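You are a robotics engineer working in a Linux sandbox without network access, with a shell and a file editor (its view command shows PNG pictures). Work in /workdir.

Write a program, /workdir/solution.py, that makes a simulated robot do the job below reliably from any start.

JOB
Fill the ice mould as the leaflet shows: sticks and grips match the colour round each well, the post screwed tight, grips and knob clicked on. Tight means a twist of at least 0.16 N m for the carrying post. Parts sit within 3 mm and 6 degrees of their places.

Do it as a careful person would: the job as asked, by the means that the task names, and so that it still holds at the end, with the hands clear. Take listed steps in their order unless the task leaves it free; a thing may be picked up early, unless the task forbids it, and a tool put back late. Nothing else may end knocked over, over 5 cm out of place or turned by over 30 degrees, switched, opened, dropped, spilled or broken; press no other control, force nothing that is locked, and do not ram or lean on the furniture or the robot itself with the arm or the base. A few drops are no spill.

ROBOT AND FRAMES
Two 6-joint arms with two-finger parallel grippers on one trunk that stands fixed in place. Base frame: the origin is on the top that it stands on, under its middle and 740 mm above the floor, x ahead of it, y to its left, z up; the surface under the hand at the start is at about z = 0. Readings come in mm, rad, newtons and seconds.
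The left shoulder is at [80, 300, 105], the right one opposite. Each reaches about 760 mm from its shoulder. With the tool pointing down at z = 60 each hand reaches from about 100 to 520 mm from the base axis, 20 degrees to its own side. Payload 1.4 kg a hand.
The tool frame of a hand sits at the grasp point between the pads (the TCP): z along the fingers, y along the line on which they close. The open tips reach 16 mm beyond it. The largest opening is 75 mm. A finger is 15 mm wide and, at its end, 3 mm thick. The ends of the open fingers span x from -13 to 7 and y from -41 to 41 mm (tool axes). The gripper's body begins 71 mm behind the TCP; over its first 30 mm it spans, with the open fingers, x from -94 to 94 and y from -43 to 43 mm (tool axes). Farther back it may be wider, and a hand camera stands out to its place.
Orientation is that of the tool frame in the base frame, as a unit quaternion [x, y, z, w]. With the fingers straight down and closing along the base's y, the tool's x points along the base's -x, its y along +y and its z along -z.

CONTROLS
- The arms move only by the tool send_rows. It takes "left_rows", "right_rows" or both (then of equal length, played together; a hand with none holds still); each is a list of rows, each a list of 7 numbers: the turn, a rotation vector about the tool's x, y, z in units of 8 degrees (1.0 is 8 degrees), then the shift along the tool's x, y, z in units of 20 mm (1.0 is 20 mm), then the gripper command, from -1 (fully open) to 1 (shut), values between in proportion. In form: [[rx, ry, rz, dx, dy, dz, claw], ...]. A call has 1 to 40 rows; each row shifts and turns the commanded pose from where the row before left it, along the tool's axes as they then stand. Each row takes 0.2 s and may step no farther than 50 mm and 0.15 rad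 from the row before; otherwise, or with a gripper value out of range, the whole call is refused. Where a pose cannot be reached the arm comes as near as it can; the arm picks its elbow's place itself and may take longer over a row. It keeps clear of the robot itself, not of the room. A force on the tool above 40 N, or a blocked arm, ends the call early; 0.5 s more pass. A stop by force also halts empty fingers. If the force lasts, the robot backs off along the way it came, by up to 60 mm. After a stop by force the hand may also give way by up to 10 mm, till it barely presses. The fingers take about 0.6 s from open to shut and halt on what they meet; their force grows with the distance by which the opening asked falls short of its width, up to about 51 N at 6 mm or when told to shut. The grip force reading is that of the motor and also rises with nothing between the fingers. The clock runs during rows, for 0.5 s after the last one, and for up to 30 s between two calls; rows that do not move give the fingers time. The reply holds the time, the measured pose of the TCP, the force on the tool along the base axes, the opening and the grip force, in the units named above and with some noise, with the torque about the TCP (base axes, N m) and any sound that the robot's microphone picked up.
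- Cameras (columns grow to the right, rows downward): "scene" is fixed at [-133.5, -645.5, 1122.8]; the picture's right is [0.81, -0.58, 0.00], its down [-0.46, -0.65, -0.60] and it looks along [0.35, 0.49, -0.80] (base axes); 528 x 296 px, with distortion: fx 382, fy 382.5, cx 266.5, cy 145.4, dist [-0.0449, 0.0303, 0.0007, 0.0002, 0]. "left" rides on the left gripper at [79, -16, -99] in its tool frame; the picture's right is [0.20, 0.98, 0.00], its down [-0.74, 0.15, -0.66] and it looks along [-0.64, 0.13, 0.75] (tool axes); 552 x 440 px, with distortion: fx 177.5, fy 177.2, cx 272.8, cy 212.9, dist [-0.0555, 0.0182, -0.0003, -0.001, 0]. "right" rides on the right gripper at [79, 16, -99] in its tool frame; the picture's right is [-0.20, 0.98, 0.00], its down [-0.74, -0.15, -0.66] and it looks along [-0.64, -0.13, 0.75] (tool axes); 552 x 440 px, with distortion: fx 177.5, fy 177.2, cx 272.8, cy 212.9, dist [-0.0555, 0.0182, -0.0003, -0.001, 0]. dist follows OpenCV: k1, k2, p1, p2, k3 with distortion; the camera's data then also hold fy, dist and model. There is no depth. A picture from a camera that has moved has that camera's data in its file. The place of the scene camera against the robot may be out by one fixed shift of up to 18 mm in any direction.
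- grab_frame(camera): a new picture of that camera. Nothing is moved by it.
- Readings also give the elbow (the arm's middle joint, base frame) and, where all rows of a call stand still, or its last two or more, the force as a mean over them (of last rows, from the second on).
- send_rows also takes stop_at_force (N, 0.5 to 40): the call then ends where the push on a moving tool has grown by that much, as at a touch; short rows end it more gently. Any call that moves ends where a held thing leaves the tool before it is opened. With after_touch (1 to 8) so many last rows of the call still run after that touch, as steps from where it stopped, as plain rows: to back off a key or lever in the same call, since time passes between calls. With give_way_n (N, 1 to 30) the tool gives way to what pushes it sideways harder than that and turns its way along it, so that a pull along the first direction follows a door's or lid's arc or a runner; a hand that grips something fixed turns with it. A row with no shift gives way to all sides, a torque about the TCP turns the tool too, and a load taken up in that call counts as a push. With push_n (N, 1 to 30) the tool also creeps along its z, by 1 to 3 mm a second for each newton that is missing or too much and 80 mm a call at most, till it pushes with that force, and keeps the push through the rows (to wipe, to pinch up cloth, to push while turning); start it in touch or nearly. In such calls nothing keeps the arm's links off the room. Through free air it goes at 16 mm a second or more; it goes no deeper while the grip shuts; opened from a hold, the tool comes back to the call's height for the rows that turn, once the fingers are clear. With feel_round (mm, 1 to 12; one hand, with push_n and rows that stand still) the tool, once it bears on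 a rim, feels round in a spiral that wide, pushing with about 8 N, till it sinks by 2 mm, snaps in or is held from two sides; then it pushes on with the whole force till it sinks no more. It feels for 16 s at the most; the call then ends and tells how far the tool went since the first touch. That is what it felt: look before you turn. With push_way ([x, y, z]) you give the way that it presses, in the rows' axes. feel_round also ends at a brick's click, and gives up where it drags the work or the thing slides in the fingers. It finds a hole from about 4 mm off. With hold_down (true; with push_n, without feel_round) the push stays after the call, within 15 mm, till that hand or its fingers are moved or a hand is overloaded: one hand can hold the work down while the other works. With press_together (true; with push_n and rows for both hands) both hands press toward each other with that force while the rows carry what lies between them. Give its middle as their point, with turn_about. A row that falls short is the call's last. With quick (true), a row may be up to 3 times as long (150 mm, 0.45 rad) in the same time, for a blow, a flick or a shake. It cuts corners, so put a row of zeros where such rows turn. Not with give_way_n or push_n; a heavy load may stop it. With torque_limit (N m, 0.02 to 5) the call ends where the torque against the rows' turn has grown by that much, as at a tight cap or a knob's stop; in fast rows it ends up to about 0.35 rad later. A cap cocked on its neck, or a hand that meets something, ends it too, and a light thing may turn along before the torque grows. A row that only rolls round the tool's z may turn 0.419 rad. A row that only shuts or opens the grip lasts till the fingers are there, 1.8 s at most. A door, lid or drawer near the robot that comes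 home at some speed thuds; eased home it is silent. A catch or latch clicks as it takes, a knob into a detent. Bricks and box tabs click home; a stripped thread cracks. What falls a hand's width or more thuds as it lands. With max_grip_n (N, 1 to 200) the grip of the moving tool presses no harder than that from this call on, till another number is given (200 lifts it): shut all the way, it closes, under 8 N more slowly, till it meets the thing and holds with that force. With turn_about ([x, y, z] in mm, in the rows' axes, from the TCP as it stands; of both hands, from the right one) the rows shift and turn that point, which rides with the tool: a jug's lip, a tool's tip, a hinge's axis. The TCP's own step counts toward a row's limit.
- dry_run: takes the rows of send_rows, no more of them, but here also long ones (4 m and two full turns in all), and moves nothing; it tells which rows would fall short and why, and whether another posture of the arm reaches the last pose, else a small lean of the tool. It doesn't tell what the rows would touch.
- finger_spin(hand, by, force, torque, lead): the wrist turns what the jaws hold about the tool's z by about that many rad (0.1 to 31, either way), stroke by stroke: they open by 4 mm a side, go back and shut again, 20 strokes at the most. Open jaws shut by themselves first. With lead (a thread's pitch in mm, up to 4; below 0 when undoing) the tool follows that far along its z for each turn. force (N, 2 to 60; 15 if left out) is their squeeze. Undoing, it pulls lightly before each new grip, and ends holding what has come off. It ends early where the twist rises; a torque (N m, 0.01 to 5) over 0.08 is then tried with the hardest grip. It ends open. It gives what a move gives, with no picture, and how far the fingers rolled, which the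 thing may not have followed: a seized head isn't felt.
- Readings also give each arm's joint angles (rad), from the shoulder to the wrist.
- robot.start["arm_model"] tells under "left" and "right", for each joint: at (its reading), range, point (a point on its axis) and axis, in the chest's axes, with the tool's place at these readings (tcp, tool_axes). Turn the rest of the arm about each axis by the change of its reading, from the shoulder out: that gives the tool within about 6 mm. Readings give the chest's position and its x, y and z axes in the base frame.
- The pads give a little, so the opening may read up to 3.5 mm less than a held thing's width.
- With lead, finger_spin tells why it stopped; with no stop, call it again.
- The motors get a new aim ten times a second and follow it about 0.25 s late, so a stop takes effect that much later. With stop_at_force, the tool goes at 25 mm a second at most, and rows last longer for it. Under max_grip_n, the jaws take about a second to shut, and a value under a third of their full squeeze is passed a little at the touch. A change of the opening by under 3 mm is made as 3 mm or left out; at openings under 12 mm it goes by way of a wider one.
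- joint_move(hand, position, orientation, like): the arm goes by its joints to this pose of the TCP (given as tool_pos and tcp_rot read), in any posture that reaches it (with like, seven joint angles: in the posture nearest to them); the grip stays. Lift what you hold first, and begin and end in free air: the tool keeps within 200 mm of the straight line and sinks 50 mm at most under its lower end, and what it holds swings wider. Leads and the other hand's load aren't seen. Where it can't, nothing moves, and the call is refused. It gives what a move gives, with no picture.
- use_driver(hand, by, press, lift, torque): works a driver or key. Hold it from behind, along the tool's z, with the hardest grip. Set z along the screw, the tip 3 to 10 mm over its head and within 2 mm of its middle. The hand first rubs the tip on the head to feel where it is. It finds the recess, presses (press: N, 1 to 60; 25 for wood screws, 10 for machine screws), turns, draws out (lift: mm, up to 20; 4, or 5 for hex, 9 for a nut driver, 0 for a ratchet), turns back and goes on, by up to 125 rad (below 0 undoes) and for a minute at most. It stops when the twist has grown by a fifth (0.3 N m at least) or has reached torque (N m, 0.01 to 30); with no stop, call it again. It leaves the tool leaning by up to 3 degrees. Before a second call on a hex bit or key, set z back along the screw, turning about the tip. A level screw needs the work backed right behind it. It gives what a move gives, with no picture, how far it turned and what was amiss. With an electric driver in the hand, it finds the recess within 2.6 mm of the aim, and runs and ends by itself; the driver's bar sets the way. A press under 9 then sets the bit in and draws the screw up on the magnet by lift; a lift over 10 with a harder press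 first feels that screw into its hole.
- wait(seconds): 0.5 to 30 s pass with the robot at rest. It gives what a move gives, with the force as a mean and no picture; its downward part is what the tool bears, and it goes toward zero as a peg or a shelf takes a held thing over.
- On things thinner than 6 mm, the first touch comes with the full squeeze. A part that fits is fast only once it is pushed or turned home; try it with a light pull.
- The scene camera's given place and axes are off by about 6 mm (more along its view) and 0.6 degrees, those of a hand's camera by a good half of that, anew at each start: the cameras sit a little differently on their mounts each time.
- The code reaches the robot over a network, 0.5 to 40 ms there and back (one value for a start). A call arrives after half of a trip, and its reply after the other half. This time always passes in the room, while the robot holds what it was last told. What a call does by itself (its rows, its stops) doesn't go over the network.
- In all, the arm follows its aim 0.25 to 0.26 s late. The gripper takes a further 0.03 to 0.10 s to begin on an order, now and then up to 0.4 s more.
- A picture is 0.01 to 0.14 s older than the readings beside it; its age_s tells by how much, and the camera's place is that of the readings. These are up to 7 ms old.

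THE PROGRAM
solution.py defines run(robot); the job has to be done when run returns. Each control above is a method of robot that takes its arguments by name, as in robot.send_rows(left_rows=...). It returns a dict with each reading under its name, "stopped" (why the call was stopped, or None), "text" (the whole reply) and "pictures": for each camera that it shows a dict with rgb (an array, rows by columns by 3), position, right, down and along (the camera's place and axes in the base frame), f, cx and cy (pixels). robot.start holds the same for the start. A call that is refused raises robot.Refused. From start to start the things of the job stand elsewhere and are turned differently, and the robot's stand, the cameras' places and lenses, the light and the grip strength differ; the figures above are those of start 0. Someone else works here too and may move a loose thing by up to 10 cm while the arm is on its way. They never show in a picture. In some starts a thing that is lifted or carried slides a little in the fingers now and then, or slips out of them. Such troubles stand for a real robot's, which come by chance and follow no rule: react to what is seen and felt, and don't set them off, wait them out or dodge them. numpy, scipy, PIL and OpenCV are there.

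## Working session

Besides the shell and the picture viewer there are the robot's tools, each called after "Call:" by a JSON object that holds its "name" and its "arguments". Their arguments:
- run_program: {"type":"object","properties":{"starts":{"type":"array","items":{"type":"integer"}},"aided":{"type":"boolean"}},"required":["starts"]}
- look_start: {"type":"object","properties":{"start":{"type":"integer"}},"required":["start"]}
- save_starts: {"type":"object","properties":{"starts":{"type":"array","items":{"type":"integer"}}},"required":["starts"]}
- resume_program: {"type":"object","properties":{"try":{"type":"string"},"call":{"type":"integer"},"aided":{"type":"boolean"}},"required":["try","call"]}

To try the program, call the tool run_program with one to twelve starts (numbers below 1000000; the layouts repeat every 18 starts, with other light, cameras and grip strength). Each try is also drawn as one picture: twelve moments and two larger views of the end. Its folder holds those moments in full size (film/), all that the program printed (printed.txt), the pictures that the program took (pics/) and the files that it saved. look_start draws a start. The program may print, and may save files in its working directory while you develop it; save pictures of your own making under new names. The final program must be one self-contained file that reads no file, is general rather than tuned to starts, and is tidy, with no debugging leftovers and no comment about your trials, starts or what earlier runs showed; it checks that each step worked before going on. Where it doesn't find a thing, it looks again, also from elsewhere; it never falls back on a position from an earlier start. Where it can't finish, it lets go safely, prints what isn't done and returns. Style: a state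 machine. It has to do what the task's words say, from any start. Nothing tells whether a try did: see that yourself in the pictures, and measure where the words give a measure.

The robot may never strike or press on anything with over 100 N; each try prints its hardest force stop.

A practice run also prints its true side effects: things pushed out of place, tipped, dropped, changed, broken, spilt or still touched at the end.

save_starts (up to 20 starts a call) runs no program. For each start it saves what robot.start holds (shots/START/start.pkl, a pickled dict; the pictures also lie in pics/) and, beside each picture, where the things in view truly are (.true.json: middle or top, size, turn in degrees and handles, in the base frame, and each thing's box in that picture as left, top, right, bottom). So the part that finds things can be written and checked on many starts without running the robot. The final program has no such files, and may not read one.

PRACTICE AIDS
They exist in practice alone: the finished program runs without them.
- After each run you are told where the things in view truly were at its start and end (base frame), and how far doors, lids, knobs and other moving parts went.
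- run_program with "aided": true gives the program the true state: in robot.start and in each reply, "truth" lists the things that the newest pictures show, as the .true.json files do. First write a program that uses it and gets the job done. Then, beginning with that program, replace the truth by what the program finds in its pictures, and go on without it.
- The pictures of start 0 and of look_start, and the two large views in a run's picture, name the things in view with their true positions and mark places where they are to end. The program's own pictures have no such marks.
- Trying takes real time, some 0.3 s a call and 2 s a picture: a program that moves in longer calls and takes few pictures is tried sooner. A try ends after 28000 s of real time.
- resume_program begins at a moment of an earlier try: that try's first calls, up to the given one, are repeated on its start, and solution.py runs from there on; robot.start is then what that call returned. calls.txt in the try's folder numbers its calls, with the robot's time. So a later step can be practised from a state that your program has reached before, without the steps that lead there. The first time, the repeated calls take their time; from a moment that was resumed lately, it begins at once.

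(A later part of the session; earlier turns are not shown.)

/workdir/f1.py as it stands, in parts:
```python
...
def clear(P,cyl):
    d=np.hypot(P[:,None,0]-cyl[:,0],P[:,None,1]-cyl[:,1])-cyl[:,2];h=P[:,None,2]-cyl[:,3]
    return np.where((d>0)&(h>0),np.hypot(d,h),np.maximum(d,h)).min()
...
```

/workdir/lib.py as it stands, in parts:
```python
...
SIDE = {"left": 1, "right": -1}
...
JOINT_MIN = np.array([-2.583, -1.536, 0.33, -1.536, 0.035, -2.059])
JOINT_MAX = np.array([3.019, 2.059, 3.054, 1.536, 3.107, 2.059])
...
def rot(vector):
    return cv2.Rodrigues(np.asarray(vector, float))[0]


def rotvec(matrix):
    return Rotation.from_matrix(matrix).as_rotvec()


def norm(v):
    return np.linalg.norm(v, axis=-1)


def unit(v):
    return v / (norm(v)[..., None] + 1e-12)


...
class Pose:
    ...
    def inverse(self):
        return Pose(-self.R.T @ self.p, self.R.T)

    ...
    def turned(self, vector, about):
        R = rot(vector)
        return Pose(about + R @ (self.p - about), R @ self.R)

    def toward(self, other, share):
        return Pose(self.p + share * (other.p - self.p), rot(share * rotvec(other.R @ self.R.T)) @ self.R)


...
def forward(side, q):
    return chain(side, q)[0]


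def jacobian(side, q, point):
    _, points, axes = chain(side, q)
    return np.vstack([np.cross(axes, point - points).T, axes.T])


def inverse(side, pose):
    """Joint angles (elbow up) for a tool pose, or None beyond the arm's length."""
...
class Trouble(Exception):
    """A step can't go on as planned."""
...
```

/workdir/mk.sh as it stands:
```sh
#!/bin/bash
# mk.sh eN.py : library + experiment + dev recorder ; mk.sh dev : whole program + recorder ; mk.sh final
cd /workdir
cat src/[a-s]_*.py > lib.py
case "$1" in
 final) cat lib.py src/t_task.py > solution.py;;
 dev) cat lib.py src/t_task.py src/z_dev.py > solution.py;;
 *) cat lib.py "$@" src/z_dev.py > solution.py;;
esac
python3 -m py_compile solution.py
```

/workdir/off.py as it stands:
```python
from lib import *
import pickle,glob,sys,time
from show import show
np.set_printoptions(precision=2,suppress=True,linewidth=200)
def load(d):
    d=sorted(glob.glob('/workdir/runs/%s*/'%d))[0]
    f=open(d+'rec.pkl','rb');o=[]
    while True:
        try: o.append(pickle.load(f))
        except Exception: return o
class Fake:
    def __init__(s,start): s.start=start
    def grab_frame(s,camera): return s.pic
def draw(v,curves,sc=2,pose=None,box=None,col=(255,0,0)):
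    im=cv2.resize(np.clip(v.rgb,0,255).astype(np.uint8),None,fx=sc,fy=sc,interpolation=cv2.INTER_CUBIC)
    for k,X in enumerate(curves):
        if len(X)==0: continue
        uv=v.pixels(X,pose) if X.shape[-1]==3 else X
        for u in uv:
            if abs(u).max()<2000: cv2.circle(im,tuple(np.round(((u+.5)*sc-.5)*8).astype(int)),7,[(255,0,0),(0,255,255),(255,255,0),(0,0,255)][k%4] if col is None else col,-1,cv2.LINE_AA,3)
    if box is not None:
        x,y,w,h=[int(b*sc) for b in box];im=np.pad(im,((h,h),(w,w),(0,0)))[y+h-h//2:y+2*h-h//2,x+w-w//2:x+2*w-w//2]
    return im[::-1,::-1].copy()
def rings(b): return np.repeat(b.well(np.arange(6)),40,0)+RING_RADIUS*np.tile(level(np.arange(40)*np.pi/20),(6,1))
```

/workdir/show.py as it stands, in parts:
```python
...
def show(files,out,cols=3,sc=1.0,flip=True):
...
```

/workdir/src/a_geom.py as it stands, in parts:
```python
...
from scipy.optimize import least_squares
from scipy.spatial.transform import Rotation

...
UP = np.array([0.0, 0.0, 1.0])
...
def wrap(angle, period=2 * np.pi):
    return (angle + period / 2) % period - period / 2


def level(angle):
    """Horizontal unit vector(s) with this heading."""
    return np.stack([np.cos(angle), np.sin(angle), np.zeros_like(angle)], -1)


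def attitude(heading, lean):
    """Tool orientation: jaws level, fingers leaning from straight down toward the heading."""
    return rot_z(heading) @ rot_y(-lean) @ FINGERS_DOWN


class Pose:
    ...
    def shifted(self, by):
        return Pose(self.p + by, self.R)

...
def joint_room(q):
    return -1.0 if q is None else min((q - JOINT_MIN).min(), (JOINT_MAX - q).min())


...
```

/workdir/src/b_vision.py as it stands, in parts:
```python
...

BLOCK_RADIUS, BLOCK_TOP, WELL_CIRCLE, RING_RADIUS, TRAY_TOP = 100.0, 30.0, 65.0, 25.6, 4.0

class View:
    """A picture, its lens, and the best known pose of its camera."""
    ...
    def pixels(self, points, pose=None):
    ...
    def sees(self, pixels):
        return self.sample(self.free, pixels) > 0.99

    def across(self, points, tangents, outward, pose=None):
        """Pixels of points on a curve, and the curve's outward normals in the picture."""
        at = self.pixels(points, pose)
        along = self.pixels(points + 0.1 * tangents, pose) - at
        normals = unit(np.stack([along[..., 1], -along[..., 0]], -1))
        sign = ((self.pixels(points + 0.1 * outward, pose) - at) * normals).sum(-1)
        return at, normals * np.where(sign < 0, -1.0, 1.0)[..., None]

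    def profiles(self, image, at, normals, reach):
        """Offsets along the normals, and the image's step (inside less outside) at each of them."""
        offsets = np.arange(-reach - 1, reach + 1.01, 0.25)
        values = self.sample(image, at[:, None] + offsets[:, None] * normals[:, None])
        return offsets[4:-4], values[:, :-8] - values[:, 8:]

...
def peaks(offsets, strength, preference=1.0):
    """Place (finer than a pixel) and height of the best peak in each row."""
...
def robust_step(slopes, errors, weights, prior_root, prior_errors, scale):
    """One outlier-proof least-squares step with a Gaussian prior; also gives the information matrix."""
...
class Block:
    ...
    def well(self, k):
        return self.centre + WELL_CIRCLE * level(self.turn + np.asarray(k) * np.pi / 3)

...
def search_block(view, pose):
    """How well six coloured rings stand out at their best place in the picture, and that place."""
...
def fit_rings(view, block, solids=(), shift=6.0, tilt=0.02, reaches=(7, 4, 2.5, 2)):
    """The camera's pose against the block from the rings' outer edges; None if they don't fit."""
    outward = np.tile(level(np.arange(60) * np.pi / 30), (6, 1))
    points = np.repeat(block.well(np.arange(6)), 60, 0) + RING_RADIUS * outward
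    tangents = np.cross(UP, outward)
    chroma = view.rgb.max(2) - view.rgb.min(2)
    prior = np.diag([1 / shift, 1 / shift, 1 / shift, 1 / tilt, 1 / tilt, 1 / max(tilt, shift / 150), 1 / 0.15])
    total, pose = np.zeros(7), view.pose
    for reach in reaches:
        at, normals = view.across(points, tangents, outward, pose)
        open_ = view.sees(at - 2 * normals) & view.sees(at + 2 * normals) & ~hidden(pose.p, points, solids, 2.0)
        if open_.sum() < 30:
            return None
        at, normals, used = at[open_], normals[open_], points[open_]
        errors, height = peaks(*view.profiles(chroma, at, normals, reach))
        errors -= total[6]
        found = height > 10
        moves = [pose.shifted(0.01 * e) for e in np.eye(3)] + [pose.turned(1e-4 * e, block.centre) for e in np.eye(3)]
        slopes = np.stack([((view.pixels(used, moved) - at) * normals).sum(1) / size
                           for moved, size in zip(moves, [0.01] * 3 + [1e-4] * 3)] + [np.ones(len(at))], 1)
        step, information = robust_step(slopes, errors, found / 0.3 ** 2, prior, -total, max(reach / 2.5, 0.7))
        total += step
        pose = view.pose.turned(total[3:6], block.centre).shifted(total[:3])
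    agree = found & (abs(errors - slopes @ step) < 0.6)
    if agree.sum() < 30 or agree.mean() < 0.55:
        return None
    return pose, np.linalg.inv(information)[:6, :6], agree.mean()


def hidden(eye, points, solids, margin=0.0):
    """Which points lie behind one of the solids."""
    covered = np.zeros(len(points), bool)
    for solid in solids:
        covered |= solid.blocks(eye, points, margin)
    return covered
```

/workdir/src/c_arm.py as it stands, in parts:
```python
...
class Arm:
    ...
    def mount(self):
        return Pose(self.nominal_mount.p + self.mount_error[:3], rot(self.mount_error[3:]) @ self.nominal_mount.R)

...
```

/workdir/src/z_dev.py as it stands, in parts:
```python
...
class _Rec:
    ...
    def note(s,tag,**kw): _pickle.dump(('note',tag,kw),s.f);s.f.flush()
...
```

```bash
cd /workdir
python3 - <<'E'
s=open('/workdir/src/b_vision.py').read()
s=s.replace("100.0, 30.0, 65.0, 25.6, 4.0","100.0, 30.0, 64.0, 25.2, 4.0")
s=s.replace("open_ = view.sees(at - 2 * normals) & view.sees(at + 2 * normals) & ~hidden(pose.p, points, solids, 2.0)","open_ = view.sees(at - 2 * normals) & view.sees(at + 2 * normals) & ~hidden(pose.p, points, solids, 2.0)")
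open('/workdir/src/b_vision.py','w').write(s)
E
git init -q 2>/dev/null; git mv -k src/c_arm.py src/e_arm.py 2>/dev/null; rm -f src/c_arm.py
cat > src/d_hand.py <<'E'

# ---------------------------------------------------------------- the hand's own shape (tool frame)

FULL_GAP = 75.0


def finger_corners(gap, sign):
    """Corners of a finger and of the slide that carries it."""
    finger = [[7, 0, 16], [7, 2.5, 16], [-6, 0, 16], [7, 0, -58], [7, 24, -50], [-72, 0, -58], [-72, 4, -58], [-50, 0, -35]]
    slide = [[x, y, z] for x in (8, -80) for y in (-40, 26) for z in (-57, -72)]
    return [(np.array(corners, float) + [0, gap / 2, 0]) * [1, sign, 1] for corners in (finger, slide)]


def hand_mask(view, mount):
    """Zero where the hand covers the picture."""
    free = np.ones(view.rgb.shape[:2], np.uint8)
    body = np.array([[x, y, z] for x in (10, -90) for y in (-46, 46) for z in (-70, -170)], float)
    for corners in [*finger_corners(view.gap, 1), *finger_corners(view.gap, -1), body]:
        cv2.fillConvexPoly(free, cv2.convexHull(np.round(view.pixels(corners, mount)).astype(np.int32)), 0)
    return cv2.erode(free, np.ones((5, 5)), borderValue=0).astype(np.float32)


def fit_fingers(views, mount):
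    """The camera's place on the hand (shift, turn) from the fingers' outlines, and its information matrix."""
    lines = [((6.8, 18.8, -40), (6.8, 7.8, -13.8), 1, 14), ((6.8, 6.5, -9.1), (6.8, 2.8, 11.5), 1, 10),
             ((-49.5, 1.9, -35), (-13.6, -0.5, 4.4), -1, 18), ((6, 1.4, 16), (6, 1.6, 16), 0, 1)]
    points, tangents, outward = [], [], []
    for sign in (1, -1):
        for start, end, side, count in lines:
            line = (np.linspace(start, end, count) + [0, FULL_GAP / 2, 0]) * [1, sign, 1]
            points += list(line)
            tangents += [unit(np.subtract(end, start) * [1, sign, 1])] * count
            outward += [[0, side * sign, side == 0]] * count
    points, tangents, outward = np.array(points), np.array(tangents), np.array(outward, float)
    grey = np.mean([view.rgb.mean(2) for view in views], 0)
    view, total, prior = views[0], np.zeros(6), np.diag(1 / np.array([4, 4, 4, 0.004, 0.004, 0.004]))
    for reach in (12, 9, 6, 4, 3, 2):
        at, normals = view.across(points, tangents, outward, remount(mount, total))
        offsets, steps = view.profiles(grey, at, normals, reach)
        errors, height = peaks(offsets, -steps)
        slopes = np.stack([((view.pixels(points, remount(mount, total + 1e-4 * e)) - at) * normals).sum(1) / 1e-4
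                           for e in np.eye(6)], 1)
        step, information = robust_step(slopes, errors, (height > 15) / 0.6 ** 2, prior, -total, reach / 3)
        total += step
    return total, information


def remount(mount, error):
    return Pose(mount.p + error[:3], rot(error[3:]) @ mount.R)


def hand_points(side, gap):
    """Points all over the hand's surface, camera included."""
    points = []
    for sign in (1, -1):
        for z in np.linspace(16, -58, 11):
            thick, back = np.interp(z, [-58, -50, -12, 16], [24, 23, 7, 2.5]), max(-6 - 0.88 * (16 - z), -75)
            points += [[7 + u * (back - 7), sign * (gap / 2 + thick * (1 - u) + 2.5 * u), z]
                       for u in np.linspace(0, 1, int((7 - back) / 10) + 2)]
            points += [[x, sign * gap / 2, z] for x in (7, back)]
        points += [[x, sign * y, -58] for x in np.linspace(-80, 7, 8) for y in (0, gap / 4, gap / 2, gap / 2 + 24)]
    points += [[x, y, z] for x in np.linspace(-90, 10, 9) for y in np.linspace(-43, 43, 7) for z in (-71, -86, -101)
               if z == -71 or x in (-90, 10) or abs(y) == 43]
    points += [[-44 + 33 * np.cos(a), 33 * np.sin(a), z] for z in range(-115, -200, -20) for a in np.arange(12) * np.pi / 6]
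    points += [[x, -SIDE[side] * 0.19 * x + y, -112] for x in np.linspace(15, 80, 6) for y in (-9, 9)]
    around = unit(np.array([d for d in np.ndindex(3, 3, 3) if d != (1, 1, 1)]) - 1.0)
    return np.vstack([points, [93, -SIDE[side] * 18, -110] + 19 * around])

E
cat > src/e_arm.py <<'E'

# ---------------------------------------------------------------- arms

FRICTION = np.array([0.007, 0.027, 0.022, 0.025, 0.020, 0.015])      # a joint trails its command by this much
BACKLASH = np.array([0.0034, 0.0012, 0.0005, 0.0006, 0.0028, 0.0014])  # and its link trails the motor by this much


class Arm:
    """One arm. Poses are true ones: the motors' readings corrected by a calibration."""

    def __init__(self, robot, side):
        self.robot, self.side = robot, side
        self.offsets, self.backlash, self.play = np.zeros(6), BACKLASH.copy(), np.zeros(6)
        self.base = Pose(np.zeros(3), np.eye(3))
        self.lag = {1: FRICTION.copy(), -1: FRICTION.copy()}
        self.opening = FULL_GAP
        self.read(robot.start)
        self.command = forward(side, self.q)
        self.mount = self.given_mount = self.command.inverse() @ View(robot.start["pictures"][side]).pose

    def read(self, reply):
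        side = self.side
        q = np.delete(np.array(reply[side + "_joint angles"], float), 2)
        tool = forward(side, q).p
        slopes = jacobian(side, q, tool)[:3]
        self.q = q + slopes.T @ np.linalg.solve(slopes @ slopes.T + 200 ** 2 * np.eye(3), reply[side + "_tool_pos"] - tool)
        self.gap = reply[side + "_finger_gap"]
        self.force = np.array(reply[side + "_contact_force"], float)
        self.reply = reply

    def at(self):
        """Where the links are, in terms of motor angles without backlash."""
        return self.q - self.backlash * self.play

    def pose(self, q=None):
        return self.base @ forward(self.side, (self.at() if q is None else q) + self.offsets)

    def joints(self, pose):
        q = inverse(self.side, self.base.inverse() @ pose)
        return None if q is None else q - self.offsets

    def look(self):
        view = View(self.robot.grab_frame(camera=self.side)["pictures"][self.side])
        view.q, view.play, view.gap = self.q, self.play, self.gap
        view.pose = self.pose() @ self.mount
        view.free *= hand_mask(view, self.mount)
        return view

    def send(self, commands, **options):
        """Plays joint commands, one a row."""
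        rows, pose, q = [], self.command, inverse(self.side, self.command)
        claw = float(1 - 2 * self.opening / FULL_GAP)
        for goal in commands:
            goal = np.clip(goal, JOINT_MIN - [0, 0, 0.06, 0, 0, 0], JOINT_MAX - 0.003)
            whole = pose.inverse() @ forward(self.side, goal)
            pieces = int(max(norm(whole.p) / 46, norm(rotvec(whole.R)) / 0.14)) + 1
            for piece in range(1, pieces + 1):
                after = forward(self.side, q + (goal - q) * piece / pieces)
                step = pose.inverse() @ after
                rows.append([*(np.degrees(rotvec(step.R)) / 8).tolist(), *(step.p / 20).tolist(), claw])
                pose = after
            q = goal
        for first in range(0, len(rows), 40):
            self.read(self.robot.send_rows(**{self.side + "_rows": rows[first:first + 40]}, **options))
        self.command = pose

    def ways(self, path):
        """Which way each joint has to be urged at each point of a path."""
        path = np.vstack([self.at(), path])
        ways = np.zeros((len(path) - 1, 6), int)
        for j in range(6):
            at, way = path[0, j], 0
            for k in range(1, len(path)):
                ahead = path[k:, j] - at
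                far = np.flatnonzero(abs(ahead) > 0.0015)
                if len(far) and ahead[0] * ahead[far[0]] >= 0:
                    way = int(np.sign(ahead[far[0]]))
                if way * ahead[0] > 0:
                    at = path[k, j]
                ways[k - 1, j] = way
        return ways

    def follow(self, path, learn=True, **options):
        """Moves through joint positions, one a row, leading each joint by its friction and backlash."""
        path, start = np.array(path), self.q
        ways = self.ways(path)
        motors = path + self.backlash * np.where(ways == 0, self.play, ways)
        commands = motors + np.where(ways > 0, self.lag[1], np.where(ways < 0, -self.lag[-1], (self.lag[1] - self.lag[-1]) / 2))
        self.send([*commands, commands[-1]], **options)
        trail, play = np.vstack([start, motors]), self.play.copy()
        for j, way in enumerate(ways[-1]):
            other = np.flatnonzero(ways[:, j] == -way) if way else []
            turn = other[-1] + 1 if len(other) else 0
            run = self.q[j] - trail[turn, j]
            play[j] = np.clip((-way if turn else play[j]) + run / self.backlash[j], -1, 1)
            if learn and way * run > 0.012:
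                lag = self.lag[way][j] + 0.5 * way * (motors[-1, j] - self.q[j])
                self.lag[way][j] = np.clip(lag, FRICTION[j] - 0.02, FRICTION[j] + 0.02)
        self.play = play

    def line(self, start, end, step=8.0):
        """Joint positions along a straight line between two poses."""
        count = int(max(norm(end.p - start.p), 280 * norm(rotvec(end.R @ start.R.T))) / step) + 1
        path = [self.joints(start.toward(end, share)) for share in np.arange(1, count + 1) / count]
        if min(map(joint_room, path)) < -0.01:
            raise Trouble("a pose is out of the %s arm's reach" % self.side)
        return path

    def paced(self, corners, speed=32.0, finish=3.0):
        """A joint position for each row along a joint path, easing off at both ends."""
        corners = np.vstack([self.at(), corners])
        tips = np.array([forward(self.side, q).p for q in corners])
        lengths = np.maximum(norm(np.diff(tips, axis=0)), 280 * abs(np.diff(corners, axis=0)).max(1)) + 1e-3
        marks = np.r_[0, np.cumsum(lengths)]
        left, size, stops = marks[-1], finish, []
        while left > 0.3 * size or not stops:
            stops.append(left)
            left -= size
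            size = min(speed, size * 1.6, max(0.6 * left, min(speed, 12.0)))
        return np.stack([np.interp(stops[::-1], marks, corners[:, j]) for j in range(6)], 1)

    def move(self, *poses, speed=32.0, **options):
        poses = [self.pose(), *poses]
        self.follow(self.paced([q for a, b in zip(poses, poses[1:]) for q in self.line(a, b)], speed), **options)

    def jaws(self, opening, **options):
        self.opening = opening
        self.send([inverse(self.side, self.command)], **options)

    def calibrate(self, sightings, fingers):
        """Fits joint offsets, backlash, the base's tilt and the camera's mount to pictures of the block.

        sightings holds (view, the camera's pose in the block's frame); gives the block."""
        foot = np.array([60.0, 300.0 * SIDE[self.side], 0.0])
        mount_error, information = fingers
        mount_root = np.linalg.cholesky(np.linalg.inv(np.linalg.inv(information) + np.diag([0.3] * 3 + [1e-6] * 3))).T
        first = self.base @ forward(self.side, sightings[0][0].q + self.offsets) @ self.mount @ sightings[0][1].inverse()
        guess = np.r_[np.zeros(6), BACKLASH, 0, -0.008, 0, mount_error, first.p[:2], np.arctan2(first.R[1, 0], first.R[0, 0])]
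        spread = np.r_[1e-4, [0.05] * 5, [0.0008] * 6, 0.01, 0.01, 4]

        def unpack(x):
            self.offsets, self.backlash = x[:6], np.maximum(x[6:12], 3e-4)
            self.base = Pose([0, 0, x[14]], np.eye(3)).turned([x[12], x[13], 0], foot)
            self.mount = remount(self.given_mount, x[15:21])
            return Block(*x[21:])

        def misfit(x):
            frame, errors = unpack(x).frame(), [(x - guess)[:15] / spread, mount_root @ (x - guess)[15:21]]
            for view, camera in sightings:
                seen = self.pose(view.q - x[6:12] * view.play) @ self.mount @ camera.inverse()
                errors += [(seen.p - frame.p) / 0.35, rotvec(seen.R @ frame.R.T) / 0.0013]
            return np.concatenate(errors)

        fit = least_squares(misfit, guess, x_scale=np.r_[spread, [1] * 3, [0.004] * 3, 5, 5, 0.02], loss="soft_l1", f_scale=2.5)
        self.misfit = misfit(fit.x)[21:].reshape(-1, 6)
        return unpack(fit.x)

E
./mk.sh e4.py; cat > d5.py <<'E'
from off import *
shape,X=pickle.load(open('fing.pkl','rb'));ims=[]
for s in range(18):
    S=pickle.load(open('shots/%d/start.pkl'%s,'rb'))
    for k,h in enumerate(SIDE):
        F=Fake(S);F.pic=S;a=Arm(F,h);v=a.look();t=time.time();m,I=fit_fingers([v],a.mount)
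        d=m*[1,1,1,1e3,1e3,1e3]-X[2*s+k]
        if s<2 or abs(d).max()>1: print(s,h,d,np.sqrt(np.diag(np.linalg.inv(I)))*[1,1,1,1e3,1e3,1e3],time.time()-t)
        if s in (0,4,9):
            a.mount=remount(a.mount,m);v=a.look();v.rgb[...,0]+=100*(1-v.free);ims.append(draw(v,[],1))
show(ims,'view/a.png',3,1,flip=False)
E
python3 d5.py
```

```text
0 left [ 0.06 -0.    0.07 -0.4  -0.32  0.35] [0.3  0.51 0.44 2.59 3.17 3.4 ] 0.009990930557250977
0 right [ 0.08  0.09  0.14  0.61 -0.7   0.37] [0.27 0.48 0.39 2.4  2.93 3.29] 0.008978843688964844
1 left [ 0.11  0.08  0.09  0.12 -0.7   0.59] [0.25 0.5  0.39 2.43 2.89 3.29] 0.008896112442016602
1 right [ 0.15  0.    0.14 -0.08 -1.22  0.03] [0.29 0.52 0.46 2.59 3.14 3.35] 0.008859395980834961
2 right [ 0.14 -0.07  0.16  0.28 -1.08 -0.78] [0.29 0.52 0.49 2.59 3.12 3.5 ] 0.00883173942565918
4 right [ 0.13  0.09  0.13  0.42 -1.21  0.4 ] [0.3  0.5  0.45 2.47 2.99 3.39] 0.008817195892333984
7 left [ 0.15  0.09  0.13  0.48 -1.14  0.51] [0.28 0.51 0.43 2.41 3.23 3.43] 0.008710861206054688
9 right [ 0.12  0.05  0.12  0.04 -1.1   0.31] [0.27 0.49 0.41 2.45 2.95 3.27] 0.008733272552490234
10 right [ 0.15  0.08  0.17  0.66 -1.37  0.17] [0.3  0.51 0.45 2.62 3.12 3.29] 0.008815765380859375
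16 right [ 0.13 -0.02  0.12 -0.57 -1.14  0.19] [0.27 0.5  0.43 2.49 3.07 3.28] 0.009114980697631836
```

View /workdir/view/a.png

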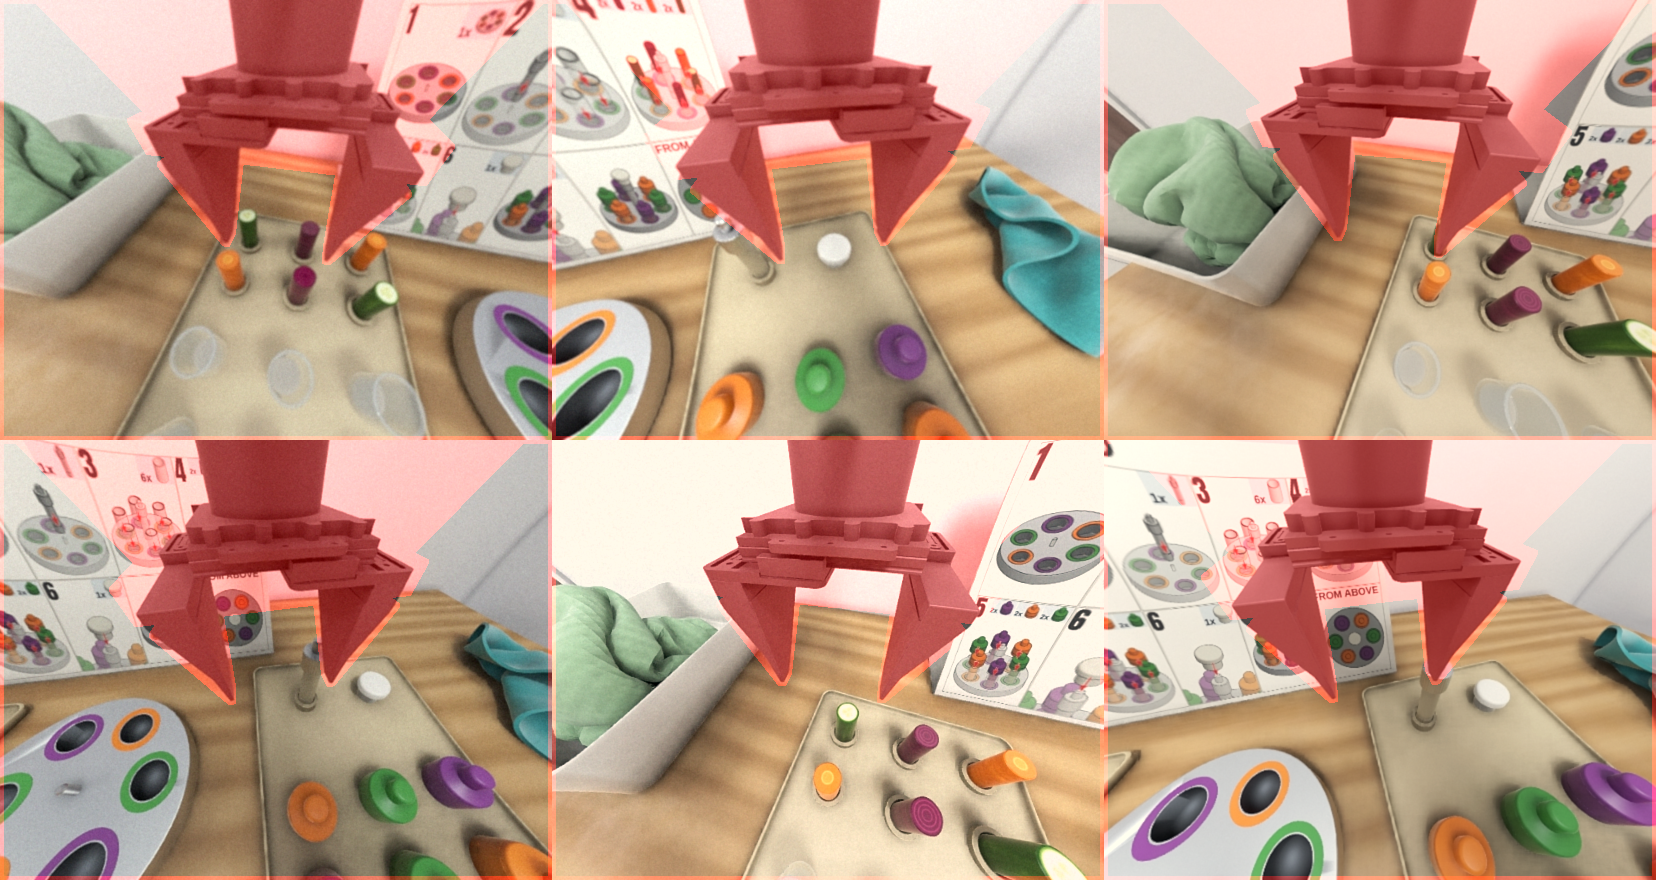

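```bash
cd /workdir && sed -i 's/^from scipy.spatial.transform import Rotation/from scipy.sparse.csgraph import dijkstra\nfrom scipy.spatial.transform import Rotation/' src/a_geom.py && cat > src/f_plan.py <<'E'

# ---------------------------------------------------------------- keeping clear

TRANSIT_MARGIN = 22.0


class Obstacles:
    """Upright cylinders (x, y, radius, top) on the table."""

    def __init__(self, cylinders):
        self.cylinders = np.array(cylinders, float)

    def clearance(self, points):
        low, high = points.min(0), points.max(0)
        x, y, radius, top = self.cylinders.T
        reach = radius + 40
        x, y, radius, top = self.cylinders[(x > low[0] - reach) & (x < high[0] + reach) & (y > low[1] - reach)
                                           & (y < high[1] + reach) & (top > low[2] - 40)].T
        aside, above = np.hypot(points[:, :1] - x, points[:, 1:2] - y) - radius, points[:, 2:] - top
        apart = np.where((aside > 0) & (above > 0), np.hypot(aside, above), np.maximum(aside, above))
        return min(apart.min(initial=40.0), low[2] - TRAY_TOP)


def route(arm, goal, shape, obstacles):
    """Corners of a short joint path to the goal along which the shape (tool frame) keeps clear."""
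    ends = np.array([arm.at(), goal])
    end_poses = [arm.pose(q) for q in ends]
    end_room = [obstacles.clearance(pose(shape)) for pose in end_poses]
    scale = np.array([400.0, 400, 350, 220, 200, 130])

    def free(q):
        pose = arm.pose(q)
        near_ends = [room - 1.5 + 0.15 * max(norm(pose.p - end.p) - 15, 0) for room, end in zip(end_room, end_poses)]
        return obstacles.clearance(pose(shape)) >= min(TRANSIT_MARGIN, *near_ends)

    def open_between(a, b):
        count = int(norm((b - a) * scale) / 9) + 1
        return all(free(a + (b - a) * ((k * 0.618 + 0.5) % 1)) for k in range(count + count // 2))

    if open_between(*ends):
        return [goal]
    random = np.random.default_rng(0)
    for count in (120, 400):
        nodes = list(ends)
        for _ in range(30 * count):
            q = ends[0] + np.clip(random.uniform(-0.3, 1.3), 0, 1) * (ends[1] - ends[0])
            q = q + random.normal(size=6) * random.uniform(10, 70) / scale
            if len(nodes) < count and joint_room(q + arm.offsets) > 0.1 and joint_room(q) > 0.06 and free(q):
                nodes.append(q)
        nodes, checked = np.array(nodes), set()
        cost = norm((nodes[:, None] - nodes) * scale) + 40
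        for _ in range(5 * count):
            length, before = dijkstra(cost, indices=0, return_predecessors=True)
            if length[1] > 1e5:
                break
            path = [1]
            while path[-1]:
                path.append(before[path[-1]])
            for a, b in zip(path, path[1:]):
                if (a, b) not in checked and not open_between(nodes[a], nodes[b]):
                    cost[a, b] = cost[b, a] = 1e6
                    break
                checked.add((a, b))
            else:
                return list(nodes[path[-2::-1]])
    raise Trouble("no clear way for the %s arm" % arm.side)

E
cat > x_cal.py <<'E'

def lift_off(arm):
    p=arm.pose().p;s=SIDE[arm.side]
    arm.move(Pose(p+[0,0,40],attitude(0,np.radians(14))),Pose([340,310*s,200],attitude(0,np.radians(25))))
def rough_obstacles(b):
    c=b.centre
    return Obstacles([[*c[:2],102,46],[c[0],c[1]-1e4,1e4-135,120],[c[0],c[1]+1e4,1e4-130,66],[c[0]+1e4,c[1],1e4-135,500],[60,300,60,150],[60,-300,60,150]])
def find_block(arm,view):
    across=np.cross(UP,unit(view.pose.R[:,2]*[1,1,0]))
    poses=[view.pose.turned(t*across,view.pose.p).shifted(-160*t*UP) for t in (0,.05,-.05,.1,-.1)]
    (sc,b),pose=max(((search_block(view,p),p) for p in poses),key=lambda t:t[0][0])
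    keep,view.pose=view.pose,pose
    f=fit_rings(view,b,shift=15,tilt=.06,reaches=(10,7,4,2.5,2,2));view.pose=keep
    print('search',sc,b.centre,f and f[2])
    return b,f
def calibration_poses(arm,b,view,count=7):
    rng=np.random.default_rng(0);ob=rough_obstacles(b);H=hand_points(arm.side,75);Q=[]
    ring=np.vstack([b.well(np.arange(6))+d for d in 22*level(np.arange(4)*np.pi/2)])
    az=np.arctan2(b.centre[1]-300*SIDE[arm.side],b.centre[0]-60)
    for _ in range(3000):
        T=Pose(b.centre+rng.uniform([-130,-130,50],[70,130,170]),attitude(az+rng.uniform(-1.1,1.1),rng.uniform(0,.65)))
        q=arm.joints(T)
        if joint_room(q)<.1: continue
        cam=T@arm.mount;d=cam.p-b.centre
        if norm(d)>250 or d[2]<.6*norm(d) or view.sees(view.pixels(ring,cam)).mean()<.9 or ob.clearance(T(H))<28: continue
        Q.append(q)
    Q=np.array(Q);w=np.array([1,2,2,1.5,1.5,.7]);S=[arm.at()]
    for _ in range(count): S.append(Q[norm((Q[:,None]-np.array(S))*w).min(1).argmax()])
    print(len(Q),'candidates')
    out=[S.pop(0)]
    while S: out.append(S.pop(int(np.argmin([norm(q-out[-1]) for q in S]))))
    return out[1:]
def travel(arm,q,ob,load=None,**kw):
    H=hand_points(arm.side,max(arm.gap,arm.opening))
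    if load is not None: H=np.vstack([H,load])
    arm.follow(arm.paced(route(arm,q,H,ob)),**kw)
def calibrate(robot,arm):
    s=SIDE[arm.side];rad=np.radians
    v0=View(robot.start['pictures'][arm.side])
    arm.move(Pose([290,-50+150*s,190],attitude(-s*rad(45),rad(20))))
    v=arm.look();views=[v0,v];fing=fit_fingers(views,arm.given_mount)
    b,f=find_block(arm,v)
    sight=[(v,b.frame().inverse()@f[0])];b=arm.calibrate(sight,fing)
    for q in calibration_poses(arm,b,v):
        travel(arm,q,rough_obstacles(b));v=arm.look();views.append(v)
        f=fit_rings(v,b,shift=10,tilt=.04,reaches=(10,7,4,2.5,2))
        if f is None:
            print('LOST');b2,f=find_block(arm,v);b=b2;sight=[]
        print('  pred err',f[0].p-v.pose.p,np.degrees(rotvec(f[0].R@v.pose.R.T)),'%.2f'%f[2])
        sight.append((v,b.frame().inverse()@f[0]));b=arm.calibrate(sight,fit_fingers(views,arm.given_mount))
    print(arm.side,'off',arm.offsets*1000,'back',arm.backlash*1000,'base',rotvec(arm.base.R)*1000,arm.base([60,300*s,0]),'misfit',arm.misfit.std(0),'block',b.centre,np.degrees(b.turn))
    return b
def link(A,B):
    """turn each arm about its own foot so that both see the block in one place"""
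    feet={h:np.array([60.,300*SIDE[h],0]) for h in A}
    def fr(h,x): return B[h].frame().turned(UP*x[0],feet[h]).shifted([x[1],x[2],0])
    def res(x):
        a,b=fr('left',x[:3]),fr('right',x[3:])
        return np.r_[(a.p-b.p)[:2]/.05,wrap(rotvec(a.R@b.R.T)[2],np.pi/3)/.0005,x/[.05,2,2,.05,2,2]]
    x=least_squares(res,np.zeros(6),x_scale=[.01,1,1]*2).x;print('link',x*[1000,1,1,1000,1,1])
    for h,y in (('left',x[:3]),('right',x[3:])): A[h].base=A[h].base.turned(UP*y[0],feet[h]).shifted([y[1],y[2],0])
    f=fr('left',x[:3]);return Block(*f.p[:2],np.arctan2(f.R[1,0],f.R[0,0]))
def state(a): return dict(side=a.side,offsets=a.offsets,backlash=a.backlash,play=a.play,base=(a.base.p,a.base.R),mount=(a.mount.p,a.mount.R),given=(a.given_mount.p,a.given_mount.R),lag=a.lag,command=(a.command.p,a.command.R),opening=a.opening,q=a.q,gap=a.gap)
def restore(a,d):
    a.offsets,a.backlash,a.play,a.lag,a.opening,a.q,a.gap=[d[k] for k in('offsets','backlash','play','lag','opening','q','gap')]
    a.base,a.mount,a.given_mount,a.command=[Pose(*d[k]) for k in('base','mount','given','command')]
def shot(robot,a,tag,**kw):
    v=a.look();robot.note('shot',what=tag,arm=state(a),**kw);return v
def park(a,ob): travel(a,a.joints(Pose([320,320*SIDE[a.side],200],attitude(0,np.radians(25)))),ob)
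def prelude(robot):
    A={h:Arm(robot,h) for h in SIDE};B={}
    for a in A.values(): lift_off(a)
    for h,a in A.items():
        B[h]=calibrate(robot,a);park(a,rough_obstacles(B[h]))
    b=link(A,B);print('block',b.centre,np.degrees(b.turn),[ (t['centre'],t['yaw']+120) for t in robot.truth or [] if 'block' in t['name']])
    robot.note('cal',arms={h:state(a) for h,a in A.items()},block=(*b.centre[:2],b.turn),n=robot.n)
    return A,b
E
cat > e5.py <<'E'
def run(robot):
    rad=np.radians
    A,b=prelude(robot);ob=rough_obstacles(b)
    for h,a in A.items():
        s=SIDE[h]
        for dx,dy,z,hd,ln in ((-30,240,165,0,12),(-100,240,150,-25*s,0),(40,240,170,20*s,22),(-60,300,150,30*s,5)):
            T=Pose([b.centre[0]+dx,b.centre[1]+s*dy,z],attitude(rad(hd),rad(ln)));q=a.joints(T)
            while joint_room(q)<.08 and ln<40:
                ln+=3;T=Pose(T.p,attitude(rad(hd),rad(ln)));q=a.joints(T)
            travel(a,q,ob);shot(robot,a,'tray',block=(*b.centre[:2],b.turn));print(h,T.p,ln,a.pose().p-T.p)
        park(a,ob)
E
./mk.sh x_cal.py e5.py
```

```text
(no output)
```

Call:
{"name": "run_program", "arguments": {"starts": [0,8,2,16], "aided": true}}

```text
start 0: the program ran to its end; ended at 100 s after 54 calls; force stops 0; side effects: none; picture: runs/008_start0/film.png
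truly, at the start (base frame, mm): freezer block middle [353.0, -12.0, 22.0], turned -84.0 degrees; mould tube middle [262.0, 335.0, 29.0], turned -90.0 degrees; cucumber stick middle [397.0, 185.0, 34.0], turned -90.0 degrees; mould tube middle [262.0, 260.0, 29.0], turned -90.0 degrees; carrot stick middle [397.0, 335.0, 34.0], turned -90.0 degrees; mould tube middle [262.0, 185.0, 29.0], turned -90.0 degrees; beetroot stick middle [457.0, 260.0, 34.0], turned -90.0 degrees; mould tube middle [322.0, 335.0, 29.0], turned -90.0 degrees; cucumber stick middle [457.0, 335.0, 34.0], turned -90.0 degrees; mould tube middle [322.0, 260.0, 29.0], turned -90.0 degrees; carrot stick middle [457.0, 185.0, 34.0], turned -90.0 degrees; mould tube middle [322.0, 185.0, 29.0], turned -90.0 degrees; beetroot stick middle [397.0, 260.0, 34.0], turned -90.0 degrees; carrying post middle [444.0, -209.0, 61.0], turned -90.0 degrees; carrying knob middle [443.0, -304.0, 20.0], turned -90.0 degrees; green grip middle [323.0, -258.0, 29.0], turned -90.0 degrees
truly, at the end (base frame, mm): freezer block middle [353.0, -12.0, 22.0], turned -84.0 degrees; mould tube middle [262.0, 335.0, 29.0], turned -90.0 degrees; cucumber stick middle [397.0, 185.0, 34.0], turned -90.0 degrees; mould tube middle [262.0, 260.0, 29.0], turned -90.0 degrees; carrot stick middle [397.0, 335.0, 34.0], turned -90.0 degrees; mould tube middle [262.0, 185.0, 29.0], turned -90.0 degrees; beetroot stick middle [457.0, 260.0, 34.0], turned -90.0 degrees; mould tube middle [322.0, 335.0, 29.0], turned -90.0 degrees; cucumber stick middle [457.0, 335.0, 34.0], turned -90.0 degrees; mould tube middle [322.0, 260.0, 29.0], turned -90.0 degrees; carrot stick middle [457.0, 185.0, 34.0], turned -90.0 degrees; mould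 tube middle [322.0, 185.0, 29.0], turned -90.0 degrees; beetroot stick middle [397.0, 260.0, 34.0], turned -90.0 degrees; carrying post middle [444.0, -209.0, 61.0], turned -90.0 degrees; carrying knob middle [443.0, -304.0, 20.0], turned -90.0 degrees; green grip middle [323.0, -258.0, 29.0], turned -90.0 degrees
226.23 170.  ] 22 [1.58 0.55 0.19]
left [287.94 286.23 150.  ] 5 [0.27 0.85 0.07]
right [ 317.94 -253.77  165.  ] 12 [ 0.12 -0.92 -1.75]
right [ 247.94 -253.77  150.  ] 0 [ 0.5  -0.41  1.65]
right [ 387.94 -253.77  170.  ] 22 [-0.38 -0.04 -1.89]
right [ 287.94 -313.77  150.  ] 5 [-0.78 -0.69 -0.45]

real 237 s, cpu 5 s, 54 calls

start 8: the program ran to its end; ended at 94 s after 54 calls; force stops 0; side effects: none; picture: runs/008_start8/film.png
truly, at the start (base frame, mm): freezer block middle [393.0, -128.0, 22.0], turned -89.0 degrees; mould tube middle [262.0, 185.0, 29.0], turned -90.0 degrees; cucumber stick middle [397.0, 35.0, 34.0], turned -90.0 degrees; mould tube middle [262.0, 110.0, 29.0], turned -90.0 degrees; carrot stick middle [397.0, 185.0, 34.0], turned -90.0 degrees; mould tube middle [262.0, 35.0, 29.0], turned -90.0 degrees; beetroot stick middle [457.0, 110.0, 34.0], turned -90.0 degrees; mould tube middle [322.0, 185.0, 29.0], turned -90.0 degrees; cucumber stick middle [457.0, 185.0, 34.0], turned -90.0 degrees; mould tube middle [322.0, 110.0, 29.0], turned -90.0 degrees; carrot stick middle [457.0, 35.0, 34.0], turned -90.0 degrees; mould tube middle [322.0, 35.0, 29.0], turned -90.0 degrees; beetroot stick middle [397.0, 110.0, 34.0], turned -90.0 degrees; carrying post middle [442.0, -358.0, 61.0], turned -86.0 degrees; carrying knob middle [448.0, -453.0, 20.0], turned -86.0 degrees; green grip middle [325.0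, -416.0, 29.0], turned -86.0 degrees
truly, at the end (base frame, mm): freezer block middle [393.0, -128.0, 22.0], turned -89.0 degrees; mould tube middle [262.0, 185.0, 29.0], turned -90.0 degrees; cucumber stick middle [397.0, 35.0, 34.0], turned -90.0 degrees; mould tube middle [262.0, 110.0, 29.0], turned -90.0 degrees; carrot stick middle [397.0, 185.0, 34.0], turned -90.0 degrees; mould tube middle [262.0, 35.0, 29.0], turned -90.0 degrees; beetroot stick middle [457.0, 110.0, 34.0], turned -90.0 degrees; mould tube middle [322.0, 185.0, 29.0], turned -90.0 degrees; cucumber stick middle [457.0, 185.0, 34.0], turned -90.0 degrees; mould tube middle [322.0, 110.0, 29.0], turned -90.0 degrees; carrot stick middle [457.0, 35.0, 34.0], turned -90.0 degrees; mould tube middle [322.0, 35.0, 29.0], turned -90.0 degrees; beetroot stick middle [397.0, 110.0, 34.0], turned -90.0 degrees; carrying post middle [442.0, -358.0, 61.0], turned -86.0 degrees; carrying knob middle [448.0, -453.0, 20.0], turned -86.0 degrees; green grip middle [325.0, -416.0, 29.0], turned -86.0 degrees
 170.  ] 22 [ 0.13 -0.38 -0.23]
left [342.09 181.35 150.  ] 5 [-1.77 -0.09 -1.01]
right [ 372.09 -358.65  165.  ] 12 [-0.27 -0.93 -1.58]
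right [ 302.09 -358.65  150.  ] 3 [-1.06  1.09 -0.22]
right [ 442.09 -358.65  170.  ] 22 [ 0.28 -0.19  0.46]
right [ 342.09 -418.65  150.  ] 5 [ 0.41  0.02 -1.75]

real 228 s, cpu 5 s, 54 calls

start 2: the program ran to its end; ended at 97 s after 54 calls; force stops 0; side effects: none; picture: runs/008_start2/film.png
truly, at the start (base frame, mm): freezer block middle [255.0, -143.0, 22.0], turned -86.0 degrees; mould tube middle [162.0, 185.0, 29.0], turned -90.0 degrees; cucumber stick middle [297.0, 35.0, 34.0], turned -90.0 degrees; mould tube middle [162.0, 110.0, 29.0], turned -90.0 degrees; carrot stick middle [297.0, 185.0, 34.0], turned -90.0 degrees; mould tube middle [162.0, 35.0, 29.0], turned -90.0 degrees; beetroot stick middle [357.0, 110.0, 34.0], turned -90.0 degrees; mould tube middle [222.0, 185.0, 29.0], turned -90.0 degrees; cucumber stick middle [357.0, 185.0, 34.0], turned -90.0 degrees; mould tube middle [222.0, 110.0, 29.0], turned -90.0 degrees; carrot stick middle [357.0, 35.0, 34.0], turned -90.0 degrees; mould tube middle [222.0, 35.0, 29.0], turned -90.0 degrees; beetroot stick middle [297.0, 110.0, 34.0], turned -90.0 degrees; carrying post middle [345.0, -384.0, 61.0], turned -92.0 degrees; carrying knob middle [342.0, -479.0, 20.0], turned -92.0 degrees; green grip middle [224.0, -430.0, 29.0], turned -92.0 degrees
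truly, at the end (base frame, mm): freezer block middle [315.0, -201.0, 22.0], turned -84.0 degrees; mould tube middle [162.0, 185.0, 29.0], turned -90.0 degrees; cucumber stick middle [297.0, 35.0, 34.0], turned -90.0 degrees; mould tube middle [162.0, 110.0, 29.0], turned -90.0 degrees; carrot stick middle [297.0, 185.0, 34.0], turned -90.0 degrees; mould tube middle [162.0, 35.0, 29.0], turned -90.0 degrees; beetroot stick middle [357.0, 110.0, 34.0], turned -90.0 degrees; mould tube middle [222.0, 185.0, 29.0], turned -90.0 degrees; cucumber stick middle [357.0, 185.0, 34.0], turned -90.0 degrees; mould tube middle [222.0, 110.0, 29.0], turned -90.0 degrees; carrot stick middle [357.0, 35.0, 34.0], turned -90.0 degrees; mould tube middle [222.0, 35.0, 29.0], turned -90.0 degrees; beetroot stick middle [297.0, 110.0, 34.0], turned -90.0 degrees; carrying post middle [345.0, -384.0, 61.0], turned -92.0 degrees; carrying knob middle [342.0, -479.0, 20.0], turned -92.0 degrees; green grip middle [224.0, -430.0, 29.0], turned -92.0 degrees
 170.  ] 22 [ 3.17 -2.97  0.81]
left [260.38 105.66 150.  ] 5 [ 0.01 -0.6   1.4 ]
right [ 290.38 -434.34  165.  ] 12 [-0.39  0.68 -0.72]
right [ 220.38 -434.34  150.  ] 0 [-1.53  0.83 -1.96]
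right [ 360.38 -434.34  170.  ] 22 [ 1.34 -1.47  1.69]
right [ 260.38 -494.34  150.  ] 5 [ 0.59 -1.64  0.74]

real 241 s, cpu 5 s, 54 calls

start 16: the program ran to its end; ended at 94 s after 54 calls; force stops 0; side effects: none; picture: runs/008_start16/film.png
truly, at the start (base frame, mm): freezer block middle [384.0, 1.0, 22.0], turned -102.0 degrees; mould tube middle [265.0, 357.0, 29.0], turned -94.0 degrees; cucumber stick middle [389.0, 199.0, 34.0], turned -94.0 degrees; mould tube middle [260.0, 283.0, 29.0], turned -94.0 degrees; carrot stick middle [399.0, 349.0, 34.0], turned -94.0 degrees; mould tube middle [255.0, 208.0, 29.0], turned -94.0 degrees; beetroot stick middle [454.0, 270.0, 34.0], turned -94.0 degrees; mould tube middle [324.0, 354.0, 29.0], turned -94.0 degrees; cucumber stick middle [459.0, 345.0, 34.0], turned -94.0 degrees; mould tube middle [320.0, 279.0, 29.0], turned -94.0 degrees; carrot stick middle [449.0, 195.0, 34.0], turned -94.0 degrees; mould tube middle [315.0, 204.0, 29.0], turned -94.0 degrees; beetroot stick middle [394.0, 274.0, 34.0], turned -94.0 degrees; carrying post middle [454.0, -214.0, 61.0], turned -89.0 degrees; carrying knob middle [455.0, -309.0, 20.0], turned -89.0 degrees; green grip middle [335.0, -265.0, 29.0], turned -89.0 degrees
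truly, at the end (base frame, mm): freezer block middle [384.0, 1.0, 22.0], turned -102.0 degrees; mould tube middle [265.0, 357.0, 29.0], turned -94.0 degrees; cucumber stick middle [389.0, 199.0, 34.0], turned -94.0 degrees; mould tube middle [260.0, 283.0, 29.0], turned -94.0 degrees; carrot stick middle [399.0, 349.0, 34.0], turned -94.0 degrees; mould tube middle [255.0, 208.0, 29.0], turned -94.0 degrees; beetroot stick middle [454.0, 270.0, 34.0], turned -94.0 degrees; mould tube middle [324.0, 354.0, 29.0], turned -94.0 degrees; cucumber stick middle [459.0, 345.0, 34.0], turned -94.0 degrees; mould tube middle [320.0, 279.0, 29.0], turned -94.0 degrees; carrot stick middle [449.0, 195.0, 34.0], turned -94.0 degrees; mould tube middle [315.0, 204.0, 29.0], turned -94.0 degrees; beetroot stick middle [394.0, 274.0, 34.0], turned -94.0 degrees; carrying post middle [454.0, -214.0, 61.0], turned -89.0 degrees; carrying knob middle [455.0, -309.0, 20.0], turned -89.0 degrees; green grip middle [335.0, -265.0, 29.0], turned -89.0 degrees
 170.  ] 22 [ 0.88  0.45 -1.42]
left [336.48 302.51 150.  ] 5 [-0.09 -0.43 -0.57]
right [ 366.48 -237.49  165.  ] 12 [-1.52 -0.71 -2.69]
right [ 296.48 -237.49  150.  ] 0 [-0.65  0.96  0.49]
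right [ 436.48 -237.49  170.  ] 22 [ 0.79 -0.55 -1.5 ]
right [ 336.48 -297.49  150.  ] 5 [-0.16 -0.39 -0.53]

real 228 s, cpu 6 s, 54 calls
```

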